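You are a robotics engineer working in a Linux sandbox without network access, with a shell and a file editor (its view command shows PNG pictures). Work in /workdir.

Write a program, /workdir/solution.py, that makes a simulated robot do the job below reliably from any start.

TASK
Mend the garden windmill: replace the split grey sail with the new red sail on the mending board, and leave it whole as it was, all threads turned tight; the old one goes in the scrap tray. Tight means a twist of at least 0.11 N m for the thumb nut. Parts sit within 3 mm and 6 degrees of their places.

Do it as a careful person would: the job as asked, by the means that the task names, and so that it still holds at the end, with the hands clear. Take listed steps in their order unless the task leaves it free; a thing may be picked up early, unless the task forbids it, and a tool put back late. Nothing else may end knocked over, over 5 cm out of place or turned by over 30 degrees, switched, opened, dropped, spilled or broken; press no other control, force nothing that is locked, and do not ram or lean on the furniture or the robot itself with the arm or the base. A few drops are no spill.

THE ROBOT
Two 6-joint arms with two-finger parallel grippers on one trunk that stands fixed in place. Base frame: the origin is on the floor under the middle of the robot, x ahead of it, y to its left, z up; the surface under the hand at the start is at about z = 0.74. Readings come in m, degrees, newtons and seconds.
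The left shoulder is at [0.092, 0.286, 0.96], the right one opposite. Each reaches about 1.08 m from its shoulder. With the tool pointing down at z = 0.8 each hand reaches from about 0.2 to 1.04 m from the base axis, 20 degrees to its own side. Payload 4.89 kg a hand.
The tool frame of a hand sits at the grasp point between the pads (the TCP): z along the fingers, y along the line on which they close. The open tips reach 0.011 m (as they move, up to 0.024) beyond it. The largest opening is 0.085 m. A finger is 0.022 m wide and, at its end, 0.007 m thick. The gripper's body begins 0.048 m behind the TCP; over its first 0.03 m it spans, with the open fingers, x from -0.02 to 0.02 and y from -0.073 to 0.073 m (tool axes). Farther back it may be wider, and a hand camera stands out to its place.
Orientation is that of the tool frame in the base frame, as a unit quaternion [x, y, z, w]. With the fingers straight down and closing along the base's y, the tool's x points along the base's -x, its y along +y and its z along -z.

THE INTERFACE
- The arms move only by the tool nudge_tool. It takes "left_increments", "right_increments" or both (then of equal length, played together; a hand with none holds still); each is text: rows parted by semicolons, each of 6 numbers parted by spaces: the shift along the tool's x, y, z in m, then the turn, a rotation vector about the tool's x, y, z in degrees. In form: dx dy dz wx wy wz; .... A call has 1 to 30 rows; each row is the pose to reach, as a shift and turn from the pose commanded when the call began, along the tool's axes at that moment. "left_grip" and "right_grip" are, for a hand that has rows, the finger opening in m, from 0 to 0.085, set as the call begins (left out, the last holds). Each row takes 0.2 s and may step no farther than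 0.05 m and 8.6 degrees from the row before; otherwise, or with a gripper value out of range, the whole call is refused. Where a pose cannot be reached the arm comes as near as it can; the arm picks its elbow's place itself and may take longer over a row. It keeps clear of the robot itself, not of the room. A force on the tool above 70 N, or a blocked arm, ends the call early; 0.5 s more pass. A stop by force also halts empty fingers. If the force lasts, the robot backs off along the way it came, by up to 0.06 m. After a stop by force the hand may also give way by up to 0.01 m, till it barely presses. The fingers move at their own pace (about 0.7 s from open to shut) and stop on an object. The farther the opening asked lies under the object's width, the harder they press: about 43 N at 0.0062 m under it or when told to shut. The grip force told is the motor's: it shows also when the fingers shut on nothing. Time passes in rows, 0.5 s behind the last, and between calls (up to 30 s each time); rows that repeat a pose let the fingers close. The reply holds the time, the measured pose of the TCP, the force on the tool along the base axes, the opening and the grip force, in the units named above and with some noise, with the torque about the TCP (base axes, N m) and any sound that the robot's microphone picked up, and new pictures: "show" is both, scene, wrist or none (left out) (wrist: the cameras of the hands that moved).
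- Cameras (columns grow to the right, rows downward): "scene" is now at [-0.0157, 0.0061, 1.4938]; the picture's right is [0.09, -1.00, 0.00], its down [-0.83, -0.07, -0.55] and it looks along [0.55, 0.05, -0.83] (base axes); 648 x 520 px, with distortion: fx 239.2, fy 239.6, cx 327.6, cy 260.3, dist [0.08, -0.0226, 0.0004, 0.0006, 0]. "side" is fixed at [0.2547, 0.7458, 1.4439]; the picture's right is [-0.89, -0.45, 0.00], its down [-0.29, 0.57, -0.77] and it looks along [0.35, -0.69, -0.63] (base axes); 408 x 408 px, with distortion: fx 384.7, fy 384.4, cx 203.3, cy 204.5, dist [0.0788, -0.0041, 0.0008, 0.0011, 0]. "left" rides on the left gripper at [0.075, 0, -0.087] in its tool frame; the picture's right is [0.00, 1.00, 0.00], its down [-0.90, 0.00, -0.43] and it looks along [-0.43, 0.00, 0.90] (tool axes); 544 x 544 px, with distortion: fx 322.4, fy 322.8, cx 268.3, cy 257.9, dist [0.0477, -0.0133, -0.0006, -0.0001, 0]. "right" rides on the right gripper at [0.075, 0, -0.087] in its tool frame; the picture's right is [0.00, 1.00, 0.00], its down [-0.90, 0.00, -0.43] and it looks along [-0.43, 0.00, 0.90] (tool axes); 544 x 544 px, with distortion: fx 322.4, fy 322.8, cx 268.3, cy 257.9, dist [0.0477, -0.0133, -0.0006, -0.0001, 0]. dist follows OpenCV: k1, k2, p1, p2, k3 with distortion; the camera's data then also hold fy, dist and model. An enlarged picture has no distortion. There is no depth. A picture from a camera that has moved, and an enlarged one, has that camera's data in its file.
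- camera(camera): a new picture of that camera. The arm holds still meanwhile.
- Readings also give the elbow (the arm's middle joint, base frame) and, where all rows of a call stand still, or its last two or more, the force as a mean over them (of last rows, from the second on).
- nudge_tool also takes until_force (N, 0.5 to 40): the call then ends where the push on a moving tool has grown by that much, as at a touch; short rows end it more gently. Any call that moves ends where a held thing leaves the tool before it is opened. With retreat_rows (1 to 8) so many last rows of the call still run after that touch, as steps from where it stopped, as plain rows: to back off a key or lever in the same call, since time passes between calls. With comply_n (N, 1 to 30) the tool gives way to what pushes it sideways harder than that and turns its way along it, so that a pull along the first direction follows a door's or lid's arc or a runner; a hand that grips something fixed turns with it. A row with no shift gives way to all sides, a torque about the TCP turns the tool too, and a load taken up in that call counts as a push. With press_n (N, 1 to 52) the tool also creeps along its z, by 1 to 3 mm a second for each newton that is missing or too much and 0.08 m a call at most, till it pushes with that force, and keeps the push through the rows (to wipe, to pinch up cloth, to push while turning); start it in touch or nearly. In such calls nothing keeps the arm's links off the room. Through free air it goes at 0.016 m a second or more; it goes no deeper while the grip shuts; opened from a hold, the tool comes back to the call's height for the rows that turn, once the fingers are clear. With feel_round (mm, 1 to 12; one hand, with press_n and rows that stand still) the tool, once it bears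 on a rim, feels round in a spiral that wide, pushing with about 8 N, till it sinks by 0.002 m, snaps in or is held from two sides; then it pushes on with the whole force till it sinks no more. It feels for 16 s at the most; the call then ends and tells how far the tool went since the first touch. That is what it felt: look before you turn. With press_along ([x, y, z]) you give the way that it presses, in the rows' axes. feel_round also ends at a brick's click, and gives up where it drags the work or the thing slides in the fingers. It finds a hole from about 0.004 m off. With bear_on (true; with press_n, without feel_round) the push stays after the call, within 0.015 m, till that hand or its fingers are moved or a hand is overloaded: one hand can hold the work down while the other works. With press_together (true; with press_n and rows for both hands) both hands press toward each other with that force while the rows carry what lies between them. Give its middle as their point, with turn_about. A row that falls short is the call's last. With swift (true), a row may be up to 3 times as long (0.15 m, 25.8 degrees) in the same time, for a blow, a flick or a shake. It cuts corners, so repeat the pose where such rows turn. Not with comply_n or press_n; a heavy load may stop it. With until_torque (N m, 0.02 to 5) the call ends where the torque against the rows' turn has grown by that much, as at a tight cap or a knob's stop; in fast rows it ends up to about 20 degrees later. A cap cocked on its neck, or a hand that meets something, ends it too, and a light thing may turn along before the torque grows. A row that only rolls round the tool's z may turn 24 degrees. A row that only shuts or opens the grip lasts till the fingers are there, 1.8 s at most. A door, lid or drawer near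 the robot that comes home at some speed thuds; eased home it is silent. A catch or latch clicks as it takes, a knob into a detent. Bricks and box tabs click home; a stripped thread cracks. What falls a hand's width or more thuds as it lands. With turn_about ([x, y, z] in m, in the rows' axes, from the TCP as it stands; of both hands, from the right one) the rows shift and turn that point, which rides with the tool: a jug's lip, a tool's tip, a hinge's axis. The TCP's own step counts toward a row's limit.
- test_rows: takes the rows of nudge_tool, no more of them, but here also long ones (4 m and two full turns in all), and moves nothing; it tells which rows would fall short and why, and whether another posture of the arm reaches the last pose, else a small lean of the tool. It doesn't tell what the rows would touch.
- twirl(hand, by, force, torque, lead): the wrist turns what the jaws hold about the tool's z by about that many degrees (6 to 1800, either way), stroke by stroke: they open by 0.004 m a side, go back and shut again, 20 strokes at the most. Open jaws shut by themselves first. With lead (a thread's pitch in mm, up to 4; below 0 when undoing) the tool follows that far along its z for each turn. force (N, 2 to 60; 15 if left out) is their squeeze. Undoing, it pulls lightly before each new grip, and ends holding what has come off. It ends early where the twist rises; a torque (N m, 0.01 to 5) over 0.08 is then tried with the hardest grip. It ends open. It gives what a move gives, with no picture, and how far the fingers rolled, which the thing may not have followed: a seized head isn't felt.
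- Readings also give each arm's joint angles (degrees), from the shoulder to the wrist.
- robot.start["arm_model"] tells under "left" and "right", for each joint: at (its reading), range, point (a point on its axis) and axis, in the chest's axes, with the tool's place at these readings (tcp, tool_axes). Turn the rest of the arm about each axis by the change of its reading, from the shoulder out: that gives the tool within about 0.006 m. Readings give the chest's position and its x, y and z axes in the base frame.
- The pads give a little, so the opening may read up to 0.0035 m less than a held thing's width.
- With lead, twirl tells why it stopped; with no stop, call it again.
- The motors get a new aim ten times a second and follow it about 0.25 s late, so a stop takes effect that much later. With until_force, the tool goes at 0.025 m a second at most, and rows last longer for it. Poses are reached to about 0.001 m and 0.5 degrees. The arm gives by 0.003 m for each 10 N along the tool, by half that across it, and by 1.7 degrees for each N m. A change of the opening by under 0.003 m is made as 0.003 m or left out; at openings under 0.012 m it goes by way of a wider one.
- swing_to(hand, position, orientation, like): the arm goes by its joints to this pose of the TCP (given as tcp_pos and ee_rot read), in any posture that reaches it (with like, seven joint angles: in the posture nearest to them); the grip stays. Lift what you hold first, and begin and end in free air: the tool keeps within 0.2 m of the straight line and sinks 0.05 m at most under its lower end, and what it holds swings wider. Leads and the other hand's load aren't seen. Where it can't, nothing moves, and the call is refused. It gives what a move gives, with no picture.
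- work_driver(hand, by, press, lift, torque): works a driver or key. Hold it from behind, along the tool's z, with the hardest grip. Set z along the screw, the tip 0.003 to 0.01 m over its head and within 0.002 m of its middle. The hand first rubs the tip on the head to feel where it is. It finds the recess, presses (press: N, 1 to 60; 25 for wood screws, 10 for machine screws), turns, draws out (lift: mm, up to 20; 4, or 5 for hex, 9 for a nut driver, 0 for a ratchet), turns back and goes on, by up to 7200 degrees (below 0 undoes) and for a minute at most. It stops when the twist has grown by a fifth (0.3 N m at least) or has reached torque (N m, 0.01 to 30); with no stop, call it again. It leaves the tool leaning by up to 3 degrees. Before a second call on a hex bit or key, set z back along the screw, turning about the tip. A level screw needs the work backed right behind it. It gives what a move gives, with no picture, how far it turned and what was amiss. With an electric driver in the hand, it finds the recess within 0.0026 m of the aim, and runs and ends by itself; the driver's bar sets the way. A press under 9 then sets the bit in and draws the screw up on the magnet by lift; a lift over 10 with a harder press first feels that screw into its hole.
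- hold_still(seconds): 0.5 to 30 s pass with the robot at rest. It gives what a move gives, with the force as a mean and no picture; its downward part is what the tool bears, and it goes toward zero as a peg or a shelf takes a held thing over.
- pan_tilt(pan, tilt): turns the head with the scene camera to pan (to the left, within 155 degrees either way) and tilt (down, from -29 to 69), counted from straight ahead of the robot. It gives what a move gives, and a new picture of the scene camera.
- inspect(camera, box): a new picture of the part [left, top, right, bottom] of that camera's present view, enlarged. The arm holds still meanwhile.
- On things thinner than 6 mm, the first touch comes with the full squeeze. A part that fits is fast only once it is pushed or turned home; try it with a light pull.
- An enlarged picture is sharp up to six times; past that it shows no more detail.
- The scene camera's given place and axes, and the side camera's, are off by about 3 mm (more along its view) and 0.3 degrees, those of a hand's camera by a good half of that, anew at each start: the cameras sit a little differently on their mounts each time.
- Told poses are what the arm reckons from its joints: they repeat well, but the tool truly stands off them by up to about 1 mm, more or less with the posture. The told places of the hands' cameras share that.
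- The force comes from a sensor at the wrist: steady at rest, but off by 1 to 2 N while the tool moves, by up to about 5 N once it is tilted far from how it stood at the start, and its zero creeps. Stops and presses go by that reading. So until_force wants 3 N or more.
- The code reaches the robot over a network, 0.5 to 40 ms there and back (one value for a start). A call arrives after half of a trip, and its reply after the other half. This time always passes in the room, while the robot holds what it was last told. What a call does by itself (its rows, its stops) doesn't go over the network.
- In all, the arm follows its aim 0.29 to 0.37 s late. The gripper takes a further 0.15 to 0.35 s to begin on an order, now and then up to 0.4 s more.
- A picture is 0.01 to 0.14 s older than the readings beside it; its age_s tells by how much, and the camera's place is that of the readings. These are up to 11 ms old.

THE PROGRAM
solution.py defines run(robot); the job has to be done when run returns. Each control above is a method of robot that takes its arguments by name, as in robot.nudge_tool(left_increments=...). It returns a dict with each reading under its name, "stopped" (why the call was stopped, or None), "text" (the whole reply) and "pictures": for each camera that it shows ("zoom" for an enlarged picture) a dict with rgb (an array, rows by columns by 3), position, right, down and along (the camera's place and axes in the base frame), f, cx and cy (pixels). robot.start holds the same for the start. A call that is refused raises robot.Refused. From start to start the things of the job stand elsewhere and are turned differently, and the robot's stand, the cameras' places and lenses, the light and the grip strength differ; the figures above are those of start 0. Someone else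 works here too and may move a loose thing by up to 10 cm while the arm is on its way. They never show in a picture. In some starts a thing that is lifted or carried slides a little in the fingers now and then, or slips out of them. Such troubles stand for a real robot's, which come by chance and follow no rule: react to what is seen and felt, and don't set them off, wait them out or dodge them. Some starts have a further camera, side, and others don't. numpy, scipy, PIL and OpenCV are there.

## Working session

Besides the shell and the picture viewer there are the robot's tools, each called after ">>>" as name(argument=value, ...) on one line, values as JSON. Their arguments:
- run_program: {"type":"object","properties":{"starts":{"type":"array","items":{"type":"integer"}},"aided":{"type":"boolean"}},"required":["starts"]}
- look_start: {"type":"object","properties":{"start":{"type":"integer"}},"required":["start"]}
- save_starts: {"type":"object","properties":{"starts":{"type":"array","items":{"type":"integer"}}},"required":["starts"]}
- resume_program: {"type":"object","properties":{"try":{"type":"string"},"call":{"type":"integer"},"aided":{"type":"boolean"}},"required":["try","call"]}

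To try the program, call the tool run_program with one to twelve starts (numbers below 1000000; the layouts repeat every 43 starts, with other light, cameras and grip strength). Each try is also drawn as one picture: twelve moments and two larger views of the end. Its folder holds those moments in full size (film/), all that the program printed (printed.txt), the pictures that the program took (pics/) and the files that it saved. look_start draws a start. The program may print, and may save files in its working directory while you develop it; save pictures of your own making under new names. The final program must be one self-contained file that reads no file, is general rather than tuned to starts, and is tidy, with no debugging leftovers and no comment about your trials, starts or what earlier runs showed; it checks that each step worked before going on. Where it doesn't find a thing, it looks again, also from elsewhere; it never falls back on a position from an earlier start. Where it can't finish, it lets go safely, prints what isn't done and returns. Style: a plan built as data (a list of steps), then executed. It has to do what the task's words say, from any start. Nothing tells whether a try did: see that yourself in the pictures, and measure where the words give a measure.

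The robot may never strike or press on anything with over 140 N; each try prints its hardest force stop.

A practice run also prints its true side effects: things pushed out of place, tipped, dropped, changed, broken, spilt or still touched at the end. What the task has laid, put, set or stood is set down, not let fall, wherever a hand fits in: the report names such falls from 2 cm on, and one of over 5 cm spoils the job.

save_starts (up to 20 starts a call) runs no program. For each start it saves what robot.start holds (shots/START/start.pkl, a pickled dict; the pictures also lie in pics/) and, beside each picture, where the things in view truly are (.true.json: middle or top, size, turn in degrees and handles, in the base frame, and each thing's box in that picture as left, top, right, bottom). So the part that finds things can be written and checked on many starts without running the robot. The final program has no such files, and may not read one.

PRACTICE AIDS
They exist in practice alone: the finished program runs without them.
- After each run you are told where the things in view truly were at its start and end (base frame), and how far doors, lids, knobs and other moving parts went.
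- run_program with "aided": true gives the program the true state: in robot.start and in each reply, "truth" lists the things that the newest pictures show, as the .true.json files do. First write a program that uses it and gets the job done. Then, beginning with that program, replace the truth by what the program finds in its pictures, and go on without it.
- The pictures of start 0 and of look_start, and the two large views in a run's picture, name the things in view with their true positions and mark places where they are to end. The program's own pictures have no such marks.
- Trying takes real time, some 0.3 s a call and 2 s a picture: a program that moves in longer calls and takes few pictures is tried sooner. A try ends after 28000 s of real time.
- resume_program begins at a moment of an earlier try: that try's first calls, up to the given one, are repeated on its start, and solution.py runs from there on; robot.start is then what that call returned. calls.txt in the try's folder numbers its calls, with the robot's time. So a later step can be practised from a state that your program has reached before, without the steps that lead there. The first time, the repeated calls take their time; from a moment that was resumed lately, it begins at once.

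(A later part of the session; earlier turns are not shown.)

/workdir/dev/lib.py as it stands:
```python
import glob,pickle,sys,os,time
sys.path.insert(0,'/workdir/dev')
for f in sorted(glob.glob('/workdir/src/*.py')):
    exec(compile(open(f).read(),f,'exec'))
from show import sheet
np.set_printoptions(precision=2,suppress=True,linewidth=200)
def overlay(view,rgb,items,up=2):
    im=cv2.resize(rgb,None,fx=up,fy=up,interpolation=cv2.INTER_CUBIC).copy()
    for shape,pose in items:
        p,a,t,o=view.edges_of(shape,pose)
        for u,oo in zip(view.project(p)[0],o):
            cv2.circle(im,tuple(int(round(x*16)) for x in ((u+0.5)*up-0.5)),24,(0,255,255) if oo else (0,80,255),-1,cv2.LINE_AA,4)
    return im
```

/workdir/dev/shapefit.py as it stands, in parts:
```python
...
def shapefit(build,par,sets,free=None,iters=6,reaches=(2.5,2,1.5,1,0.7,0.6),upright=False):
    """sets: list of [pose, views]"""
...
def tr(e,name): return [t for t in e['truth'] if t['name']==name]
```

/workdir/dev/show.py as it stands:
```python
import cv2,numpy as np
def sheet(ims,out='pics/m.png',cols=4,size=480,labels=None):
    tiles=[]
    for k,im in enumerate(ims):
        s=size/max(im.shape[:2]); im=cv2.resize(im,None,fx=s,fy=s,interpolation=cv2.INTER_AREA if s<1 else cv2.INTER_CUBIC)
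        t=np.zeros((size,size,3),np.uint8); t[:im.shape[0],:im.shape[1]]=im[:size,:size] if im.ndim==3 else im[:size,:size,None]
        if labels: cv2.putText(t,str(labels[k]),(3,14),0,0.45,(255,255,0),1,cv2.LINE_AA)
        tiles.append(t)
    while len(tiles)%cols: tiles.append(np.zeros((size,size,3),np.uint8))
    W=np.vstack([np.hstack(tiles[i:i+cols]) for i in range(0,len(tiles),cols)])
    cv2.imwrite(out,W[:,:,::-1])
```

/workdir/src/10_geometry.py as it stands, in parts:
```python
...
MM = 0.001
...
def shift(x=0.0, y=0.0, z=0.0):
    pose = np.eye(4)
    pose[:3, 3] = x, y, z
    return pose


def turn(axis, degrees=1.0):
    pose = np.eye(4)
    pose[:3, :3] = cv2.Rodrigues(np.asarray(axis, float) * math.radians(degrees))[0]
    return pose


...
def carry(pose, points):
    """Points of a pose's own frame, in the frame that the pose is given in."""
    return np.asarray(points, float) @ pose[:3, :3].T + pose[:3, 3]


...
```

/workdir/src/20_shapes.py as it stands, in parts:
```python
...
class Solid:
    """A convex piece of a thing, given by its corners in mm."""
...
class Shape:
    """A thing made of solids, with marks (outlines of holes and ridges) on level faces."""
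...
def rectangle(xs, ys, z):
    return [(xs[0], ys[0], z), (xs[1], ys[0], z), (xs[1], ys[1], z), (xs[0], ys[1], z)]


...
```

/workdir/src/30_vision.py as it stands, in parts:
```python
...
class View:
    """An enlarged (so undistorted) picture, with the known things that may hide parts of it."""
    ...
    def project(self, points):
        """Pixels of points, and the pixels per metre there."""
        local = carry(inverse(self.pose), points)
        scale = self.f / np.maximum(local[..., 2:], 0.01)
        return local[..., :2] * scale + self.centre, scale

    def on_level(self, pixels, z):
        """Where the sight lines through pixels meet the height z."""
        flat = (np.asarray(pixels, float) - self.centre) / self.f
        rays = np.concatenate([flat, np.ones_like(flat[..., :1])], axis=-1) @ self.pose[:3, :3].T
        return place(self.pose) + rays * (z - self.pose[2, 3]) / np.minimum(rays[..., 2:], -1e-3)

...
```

View /workdir/pics/m.png

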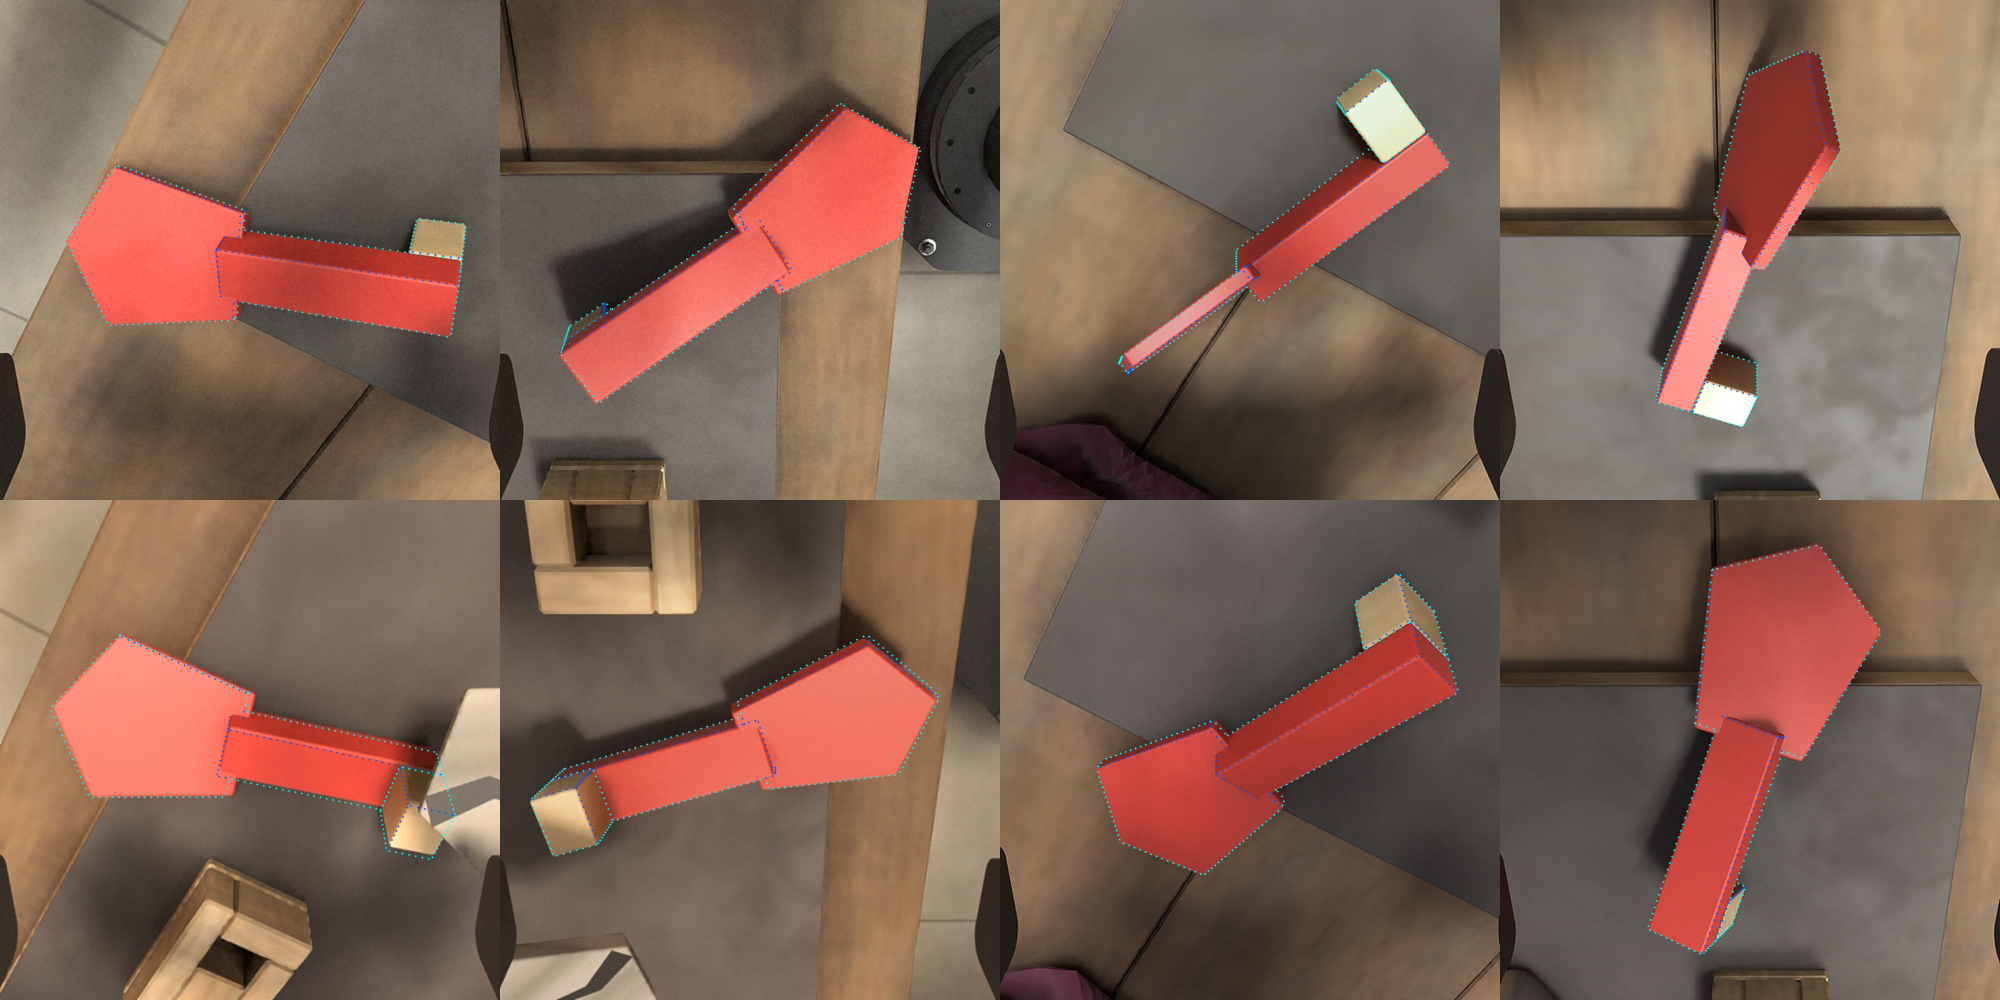

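```bash
cd /workdir; cat > /tmp/t.py <<'E'
exec(open('dev/lib.py').read());exec(open('dev/shapefit.py').read())
import inspect
defaults=lambda f:{k:v.default for k,v in inspect.signature(f).parameters.items()}
delta=pickle.load(open('/tmp/delta.pkl','rb'))
logs={s:pickle.load(open(f'runs/008_start{s}/log.pkl','rb')) for s in (0,13,39,23)}
def sail(x0=-7,x1=59,w=9,h=12,pw=9,px0=-7,px1=7,pl=18,b0=54,w0=16,b1=94,w1=25,b2=111,t=2.5,bz=6,ang=24,bev=0.9,bev2=0.9):
    out=[(b0,-w0),(b0,w0),(b1,w1),(b2,0),(b1,-w1)]
    blade=carry(shift(z=bz)@turn(X,ang),[(x,y,z) for x,y in out for z in (-t,t)])
    return Shape([Solid(box((x0,x1),(-w,w),(0,h)),'red',bev),Solid(blade,'red',bev2),Solid(box((px0,px1),(-pw,pw),(-pl,0)),'wood',bev)])
sets=[];ents=[];S=sail()
eul={0:(-150.2,18.19,-9.36),13:(-110.35,-0.92,-88.37),39:(-162.92,-0.94,170.41),23:(-109.73,17.9,-19.7)}
for s in eul:
    es=[e for e in logs[s] if e['tag'] in('red',)]
    t=[t for t in tr(es[0],'red sail') if t['centre'][2]<0.8][0]
    y,p,r=eul[s];T=shift(*t['centre'])@turn(Z,y)@turn(Y,p)@turn(X,r)@shift(-0.052)
    for e in es:
        vs=[View(e['pic'],delta[s,'right'])]; sets.append([fit(S,T,vs),vs]); ents.append(e)
for pic,*_ in pickle.load(open('runs/004_start0/log.pkl','rb'))[13:20:2]:
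    y,p,r=eul[0];T=shift(0.37,-0.146,0.756)@turn(Z,y)@turn(Y,p)@turn(X,r)@shift(-0.052)
    vs=[View(pic,delta[0,'right'])]; sets.append([fit(S,T,vs),vs]); ents.append(dict(pic=pic))
par=defaults(sail)
par,S=shapefit(sail,par,sets,free=[k for k in par if k not in('x0','w','bev2')],reaches=(1.5,1,1,0.7,0.6,0.6))
print((S.corners.max(0)-S.corners.min(0))*1e3)
for T,vs in sets: print(carry(T,S.middle)*1e3,Rotation.from_matrix(T[:3,:3]).as_euler('ZYX',degrees=True))
# hub
log=pickle.load(open('runs/008_start0/log.pkl','rb'))
import json
from PIL import Image
def load(f):
    d=json.load(open(f[:-4]+'.json')); d={k:np.array(v) if isinstance(v,list) else v for k,v in d.items()}; d['rgb']=np.array(Image.open(f).convert('RGB')); return d
def block(x0=-34,x1=34,w=20,h=24,s0=-21,s1=-6,sw=9.5,bev=0.9):
    return Shape([Solid(box((x0,x1),(-w,w),(0,h)),'wood',bev)],[(rectangle((s0,s1),(-sw,sw),h),Z,'wood')])
pic=load('runs/004_start0/pics/041_zoom.png'); v=View(pic,delta[0,'right'])
hub0=np.array([0.51,0.17,0])+[0.001,-0.0014,0]
for name,uv in dict(a=(722,1707),b=(1657,1707),c=(1643,1891),d=(1297,1891),s1=(1513,1757),s2=(1591,1757),s3=(1587,1845),s4=(1511,1845),a2=(1283,1707)).items():
    u=(np.array(uv)*1944/1820-[1296,1632]); print(name,(v.on_level(u,0.776-0.0004)-hub0)*1e3)
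ims=[]
for n in (176,178,181,191,198):
    pic=load(f'runs/007_start0/pics/{n}_zoom.png'); v=View(pic,delta[0,'right'])
    # rectified view on hub top plane
    g=np.stack(np.meshgrid(np.arange(-45,45,0.125),np.arange(45,-45,-0.125)),-1)*MM
    P=carry(shift(*hub0)@shift(z=0.8116)@turn(Z,-135),np.concatenate([g,np.zeros_like(g[...,:1])],-1))
    im=cv2.remap(pic['rgb'],v.project(P)[0].astype(np.float32),None,cv2.INTER_CUBIC)
    for k in range(0,720,40): im[k,::4]=(0,255,255); im[::4,k]=(0,255,255)
    ims.append(im)
sheet(ims,cols=3,size=720)
E
python3 /tmp/t.py
```

```text
{'x0': -7.0, 'x1': 58.6, 'w': 9.0, 'h': 11.9, 'pw': 9.05, 'px0': -6.95, 'px1': 6.99, 'pl': 17.95, 'b0': 52.69, 'w0': 15.93, 'b1': 94.44, 'w1': 24.83, 'b2': 110.32, 't': 2.47, 'bz': 5.95, 'ang': 23.71, 'bev': 1.02, 'bev2': 0.9} [1.0, 0.98, 0.91, 0.97, 0.84, 0.91, 0.99, 0.99, 0.92, 0.94, 0.97, 1.0]
[117.32  47.46  36.14]
[ 370.7  -147.4   755.98] [-150.15   18.35   -9.34]
[ 371.65 -147.58  755.78] [-150.08   17.36  -10.35]
[ 524.21 -318.38  763.36] [-110.57   -1.49  -89.61]
[ 524.05 -318.65  763.35] [-110.65   -1.46  -89.27]
[ 488.53 -101.43  765.64] [-161.72    2.08  171.4 ]
[ 489.11 -101.4   766.06] [-162.75    0.05  169.95]
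[ 624.97 -153.5   757.66] [-110.01   16.8   -21.24]
[ 625.15 -153.75  757.51] [-110.01   16.78  -21.84]
[ 370.91 -147.7   756.06] [-150.4    17.64  -10.2 ]
[ 371.15 -147.59  755.47] [-150.36   18.2   -10.38]
[ 370.99 -147.27  755.44] [-150.21   18.16  -10.25]
[ 370.78 -147.45  755.63] [-150.39   18.09   -9.76]
a [-109.64 -335.68  775.6 ]
b [-109.89 -166.28  775.6 ]
c [ -71.16 -165.8   775.6 ]
d [ -71.07 -234.12  775.6 ]
s1 [ -99.97 -192.15  775.6 ]
s2 [ -99.99 -177.69  775.6 ]
s3 [ -81.46 -177.42  775.6 ]
s4 [ -81.44 -192.1   775.6 ]
a2 [-109.79 -234.05  775.6 ]
```

View /workdir/pics/m.png

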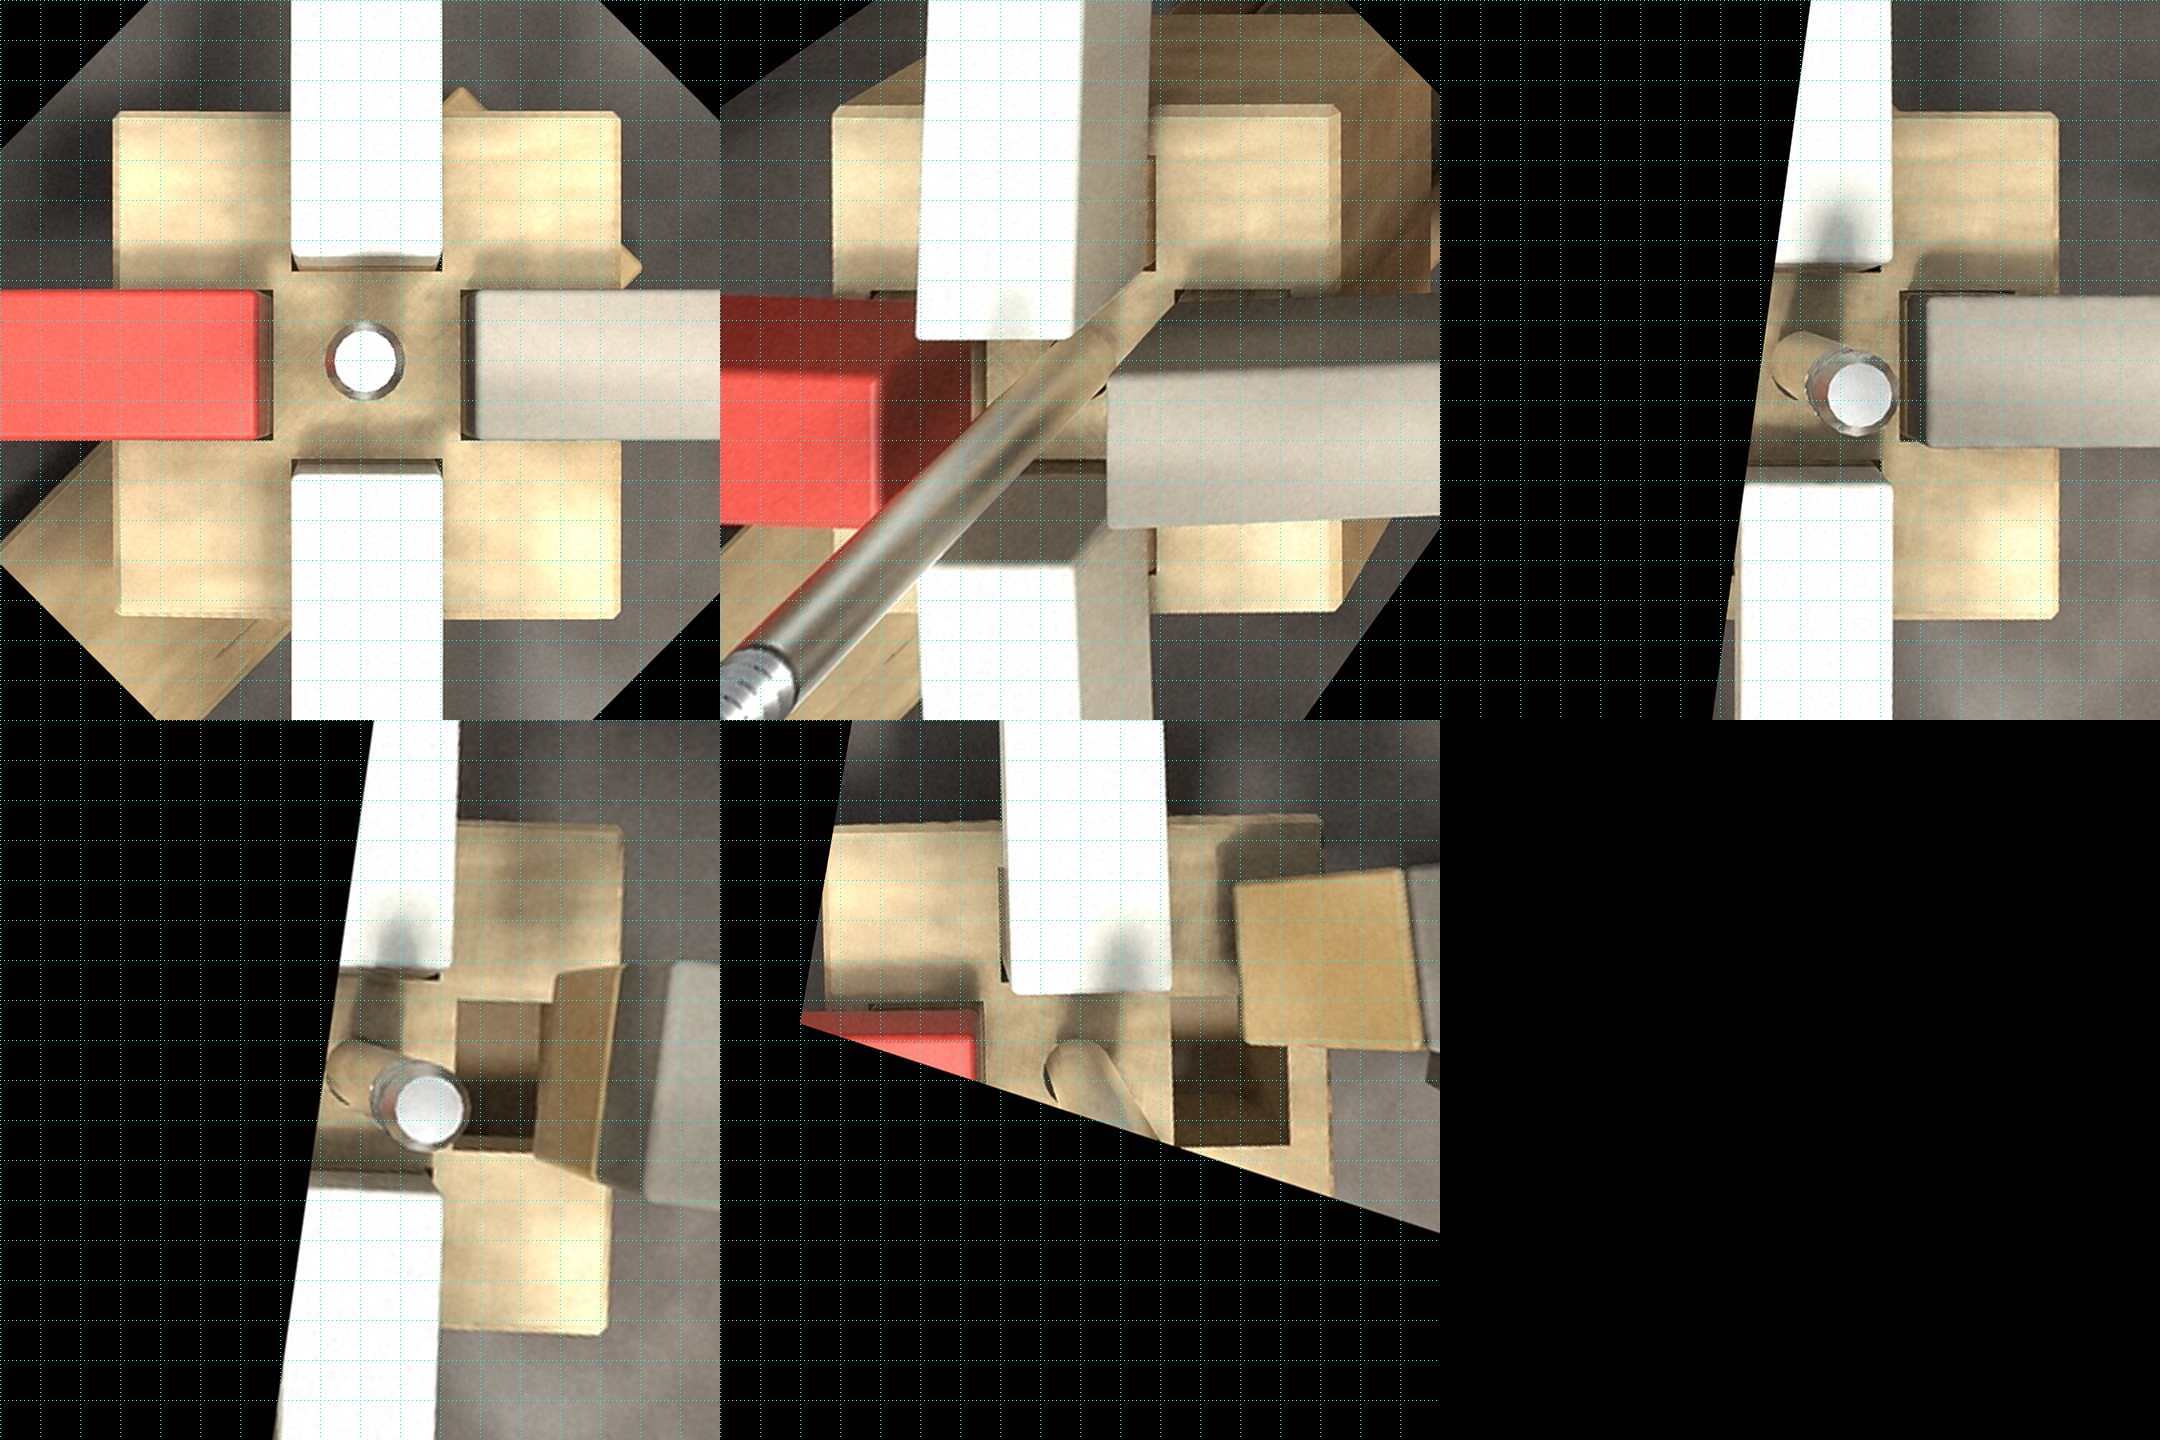

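```bash
cd /workdir && ls -la . src dev runs && cat src/10_geometry.py src/20_shapes.py
```

```text
.:
total 116
drwxr-xr-x  8 agent agent  4096 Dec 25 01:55 .
drwxr-xr-x 22 root  root   4096 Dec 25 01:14 ..
drwxr-xr-x  2 agent agent  4096 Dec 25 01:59 dev
drwxr-xr-x  2 agent agent  4096 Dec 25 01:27 pics
drwxr-xr-x 10 agent agent  4096 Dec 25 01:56 runs
drwxr-xr-x 49 agent agent  4096 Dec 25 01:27 shots
-rw-r--r--  1 agent agent 10113 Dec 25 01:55 solution.py
drwxr-xr-x  2 agent agent  4096 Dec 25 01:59 src
drwxr-xr-x  3 agent agent  4096 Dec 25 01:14 start0
-rw-r--r--  1 agent agent   654 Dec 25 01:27 summ.py
-rw-r--r--  1 agent agent 62825 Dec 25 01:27 summ.txt
-rw-r--r--  1 agent agent  1170 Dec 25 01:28 summ2.py

dev:
total 52
drwxr-xr-x 2 agent agent 4096 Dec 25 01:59 .
drwxr-xr-x 8 agent agent 4096 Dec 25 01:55 ..
-rw-r--r-- 1 agent agent 5813 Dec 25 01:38 base.py
-rw-r--r-- 1 agent agent 1442 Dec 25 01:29 e1.py
-rw-r--r-- 1 agent agent 1259 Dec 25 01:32 e2.py
-rw-r--r-- 1 agent agent 1026 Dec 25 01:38 e3.py
-rw-r--r-- 1 agent agent 2363 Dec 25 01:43 e4.py
-rw-r--r-- 1 agent agent 2141 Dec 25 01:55 g1.py
-rw-r--r-- 1 agent agent  615 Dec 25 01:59 lib.py
-rw-r--r-- 1 agent agent  652 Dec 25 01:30 mont.py
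-rw-r--r-- 1 agent agent 1558 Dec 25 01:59 shapefit.py
-rw-r--r-- 1 agent agent  682 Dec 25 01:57 show.py

runs:
total 40
drwxr-xr-x 10 agent agent 4096 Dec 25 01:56 .
drwxr-xr-x  8 agent agent 4096 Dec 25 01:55 ..
drwxr-xr-x  4 agent agent 4096 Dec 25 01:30 004_start0
drwxr-xr-x  4 agent agent 4096 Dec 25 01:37 005_start0
drwxr-xr-x  4 agent agent 4096 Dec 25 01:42 006_start0
drwxr-xr-x  4 agent agent 4096 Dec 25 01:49 007_start0
drwxr-xr-x  4 agent agent 4096 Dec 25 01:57 008_start0
drwxr-xr-x  4 agent agent 4096 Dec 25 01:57 008_start13
drwxr-xr-x  4 agent agent 4096 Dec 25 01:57 008_start23
drwxr-xr-x  4 agent agent 4096 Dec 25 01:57 008_start39

src:
total 36
drwxr-xr-x 2 agent agent 4096 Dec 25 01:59 .
drwxr-xr-x 8 agent agent 4096 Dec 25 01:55 ..
-rw-r--r-- 1 agent agent 1826 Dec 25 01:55 10_geometry.py
-rw-r--r-- 1 agent agent 5643 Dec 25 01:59 20_shapes.py
-rw-r--r-- 1 agent agent 6976 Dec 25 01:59 30_vision.py
-rw-r--r-- 1 agent agent 6025 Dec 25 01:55 40_arm.py
import itertools
import math

import cv2
import numpy as np
from scipy.spatial import ConvexHull
from scipy.spatial.transform import Rotation

MM = 0.001
X, Y, Z = np.eye(3)


# ---------------------------------------------------------------- poses (4 x 4 matrices)

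def unit(v):
    v = np.asarray(v, float)
    return v / np.linalg.norm(v, axis=-1, keepdims=True)


def shift(x=0.0, y=0.0, z=0.0):
    pose = np.eye(4)
    pose[:3, 3] = x, y, z
    return pose


def turn(axis, degrees=1.0):
    pose = np.eye(4)
    pose[:3, :3] = cv2.Rodrigues(np.asarray(axis, float) * math.radians(degrees))[0]
    return pose


def inverse(pose):
    return np.linalg.inv(pose)


def carry(pose, points):
    """Points of a pose's own frame, in the frame that the pose is given in."""
    return np.asarray(points, float) @ pose[:3, :3].T + pose[:3, 3]


def place(pose):
    return pose[:3, 3].copy()


def moved_to(pose, point):
    pose = pose.copy()
    pose[:3, 3] = point
    return pose


def rotation_vector(pose):
    """The pose's turn as an axis whose length is the angle in degrees."""
    return Rotation.from_matrix(pose[:3, :3]).as_rotvec(degrees=True)


def heading(vector):
    return math.degrees(math.atan2(vector[1], vector[0]))


def angle_between(a, b):
    return math.degrees(math.acos(np.clip(unit(a) @ unit(b), -1, 1)))


def wrapped(degrees, period=360.0):
    return (degrees + period / 2) % period - period / 2


def distance(a, b):
    return float(np.linalg.norm(place(a) - place(b)))


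def frame(axes, origin):
    pose = shift(*origin)
    pose[:3, :3] = Rotation.from_matrix(np.column_stack(axes)).as_matrix()
    return pose


def tool_down(yaw, pitch=0.0):
    """Fingers down with the hand's camera facing yaw; pitch leans the fingers the same way."""
    return turn(Z, yaw) @ turn(Y, 180 - pitch)


# ---------------------------------------------------------------- shapes

def ramp(value, low, high):
    return np.clip((value - low) / (high - low), 0, 1)


# How much a pixel looks like a material, from its log red/green, log green/blue and log green.
TINTS = {
    "red": lambda a, b, g: ramp(a - 2 * np.abs(b - 0.1), 0.2, 0.38),
    "yellow": lambda a, b, g: ramp(b, 0.42, 0.6),
    "green": lambda a, b, g: ramp(-a, 0.05, 0.18) * ramp(b, 0.04, 0.12),
    "wood": lambda a, b, g: np.maximum(ramp(b, 0.1, 0.18), ramp(g, 5.3, 5.45)) * ramp(-a, -0.45, -0.33) * ramp(-b, -0.6, -0.45),
    "black": lambda a, b, g: ramp(-a - b, -0.35, -0.15) * ramp(-g, -5.2, -4.9),
    "pale": lambda a, b, g: ramp(-np.abs(a) - np.abs(b), -0.4, -0.25) * ramp(g, 4.4, 4.8),
    "any": lambda a, b, g: np.ones_like(a),
}
TINT_NAMES = list(TINTS)
VIVID = np.array([name in ("red", "yellow", "green") for name in TINT_NAMES])


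class Solid:
    """A convex piece of a thing, given by its corners in mm."""

    def __init__(self, corners, tint="any", bevel=0.0):
        self.corners = np.array(corners, float) * MM
        self.tint, self.bevel = tint, bevel * MM
        equations = ConvexHull(self.corners).equations
        self.planes = equations[np.unique(np.round(equations, 5) + 0.0, axis=0, return_index=True)[1]]

    def clearance(self, points):
        """How far outside the points are, at the least."""
        return (points @ self.planes[:, :3].T + self.planes[:, 3]).max(axis=-1)

    def crossing(self, eye, points):
        """Where the rays from eye (0) through points (1) enter the solid; infinity where they miss."""
        at_eye = self.planes[:, :3] @ eye + self.planes[:, 3] + 0.1 * MM
        rate = (points - eye) @ self.planes[:, :3].T
        reach = -at_eye / np.where(np.abs(rate) < 1e-12, 1e-12, rate)
        enter = np.where(rate < 0, reach, 0).max(axis=1)
        leave = np.where(rate >= 0, reach, np.inf).min(axis=1)
        return np.where(enter < leave, enter, np.inf)

    def edges(self):
        """Each edge as its two ends and the normals of its two faces."""
        on = np.abs(self.corners @ self.planes[:, :3].T + self.planes[:, 3]) < 1e-6
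        for i, j in itertools.combinations(range(len(self.planes)), 2):
            ends = self.corners[on[:, i] & on[:, j]]
            if len(ends) == 2:
                yield ends[0], ends[1], self.planes[i, :3], self.planes[j, :3]


class Shape:
    """A thing made of solids, with marks (outlines of holes and ridges) on level faces."""

    def __init__(self, solids, marks=(), spacing=2.0):
        self.solids = solids
        self.corners = np.vstack([solid.corners for solid in solids])
        self.middle = (self.corners.min(axis=0) + self.corners.max(axis=0)) / 2
        self.size = 2 * np.linalg.norm(self.corners - self.middle, axis=1).max()
        lines = [(*edge, solid.bevel, solid.tint) for solid in solids for edge in solid.edges()]
        for outline, facing, tint in marks:
            ring = np.array(outline, float) * MM
            lines += [(a, b, facing, facing, 0.0, tint) for a, b in zip(ring, np.roll(ring, 1, axis=0))]
        rows = []
        for a, b, one, other, bevel, tint in lines:
            count = math.ceil(np.linalg.norm(b - a) / (spacing * MM))
            rows += [(*(a + (b - a) * (k + 0.5) / count), *unit(b - a), *one, *other, bevel, TINT_NAMES.index(tint))
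                     for k in range(count)]
        rows = np.array(rows)
        rows = rows[np.min([solid.clearance(rows[:, :3]) for solid in solids], axis=0) > -0.3 * MM]
        self.points, self.tangents, self.one, self.other = np.split(rows[:, :12], 4, axis=1)
        self.bevels, self.tints = rows[:, 12:13], rows[:, 13].astype(int)

    def seen_from(self, eye):
        """The edge points visible from eye: places, outward normals across the sight line, tints, outline flags."""
        sight = unit(eye - self.points)
        first, second = ((normals * sight).sum(axis=1) > 0.02 for normals in (self.one, self.other))
        fold = (self.one * self.other).sum(axis=1, keepdims=True)
        rim = first != second
        keep = rim | (first & second & ((fold[:, 0] < 0.9) | (fold[:, 0] > 0.9999)))
        across = unit(np.cross(self.tangents, sight) + 1e-9)
        bisector = self.one + self.other
        across *= np.where((across * bisector).sum(axis=1, keepdims=True) < 0, -1, 1)
        points = self.points + self.bevels * (np.where(rim[:, None], across, unit(bisector)) - bisector / (1 + fold))
        points, across, rim, tints = points[keep], across[keep], rim[keep], self.tints[keep]
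        hidden, backed = np.zeros(len(points), bool), np.zeros(len(points), bool)
        for solid in self.solids:
            hidden |= solid.crossing(eye, self.points[keep]) < 1
            backed |= (tints == TINT_NAMES.index(solid.tint)) & (solid.crossing(eye, points + MM * across) < np.inf)
        return points[~hidden], across[~hidden], tints[~hidden], (rim & ~backed)[~hidden]


def box(xs, ys, zs):
    return list(itertools.product(xs, ys, zs))


def polygon(radius, z, sides=24):
    return [(radius * math.cos(a), radius * math.sin(a), z) for a in np.arange(sides) * 2 * math.pi / sides]


def rectangle(xs, ys, z):
    return [(xs[0], ys[0], z), (xs[1], ys[0], z), (xs[1], ys[1], z), (xs[0], ys[1], z)]


def ring_shape(radius, height, hole, tint, sides=24):
    """A prism about z with a bore, its origin in the middle of its underside."""
    body = Solid(polygon(radius, 0, sides) + polygon(radius, height, sides), tint)
    return Shape([body], [(polygon(hole, height), Z, tint), (polygon(hole, 0), -Z, tint)], spacing=radius / 9)
```

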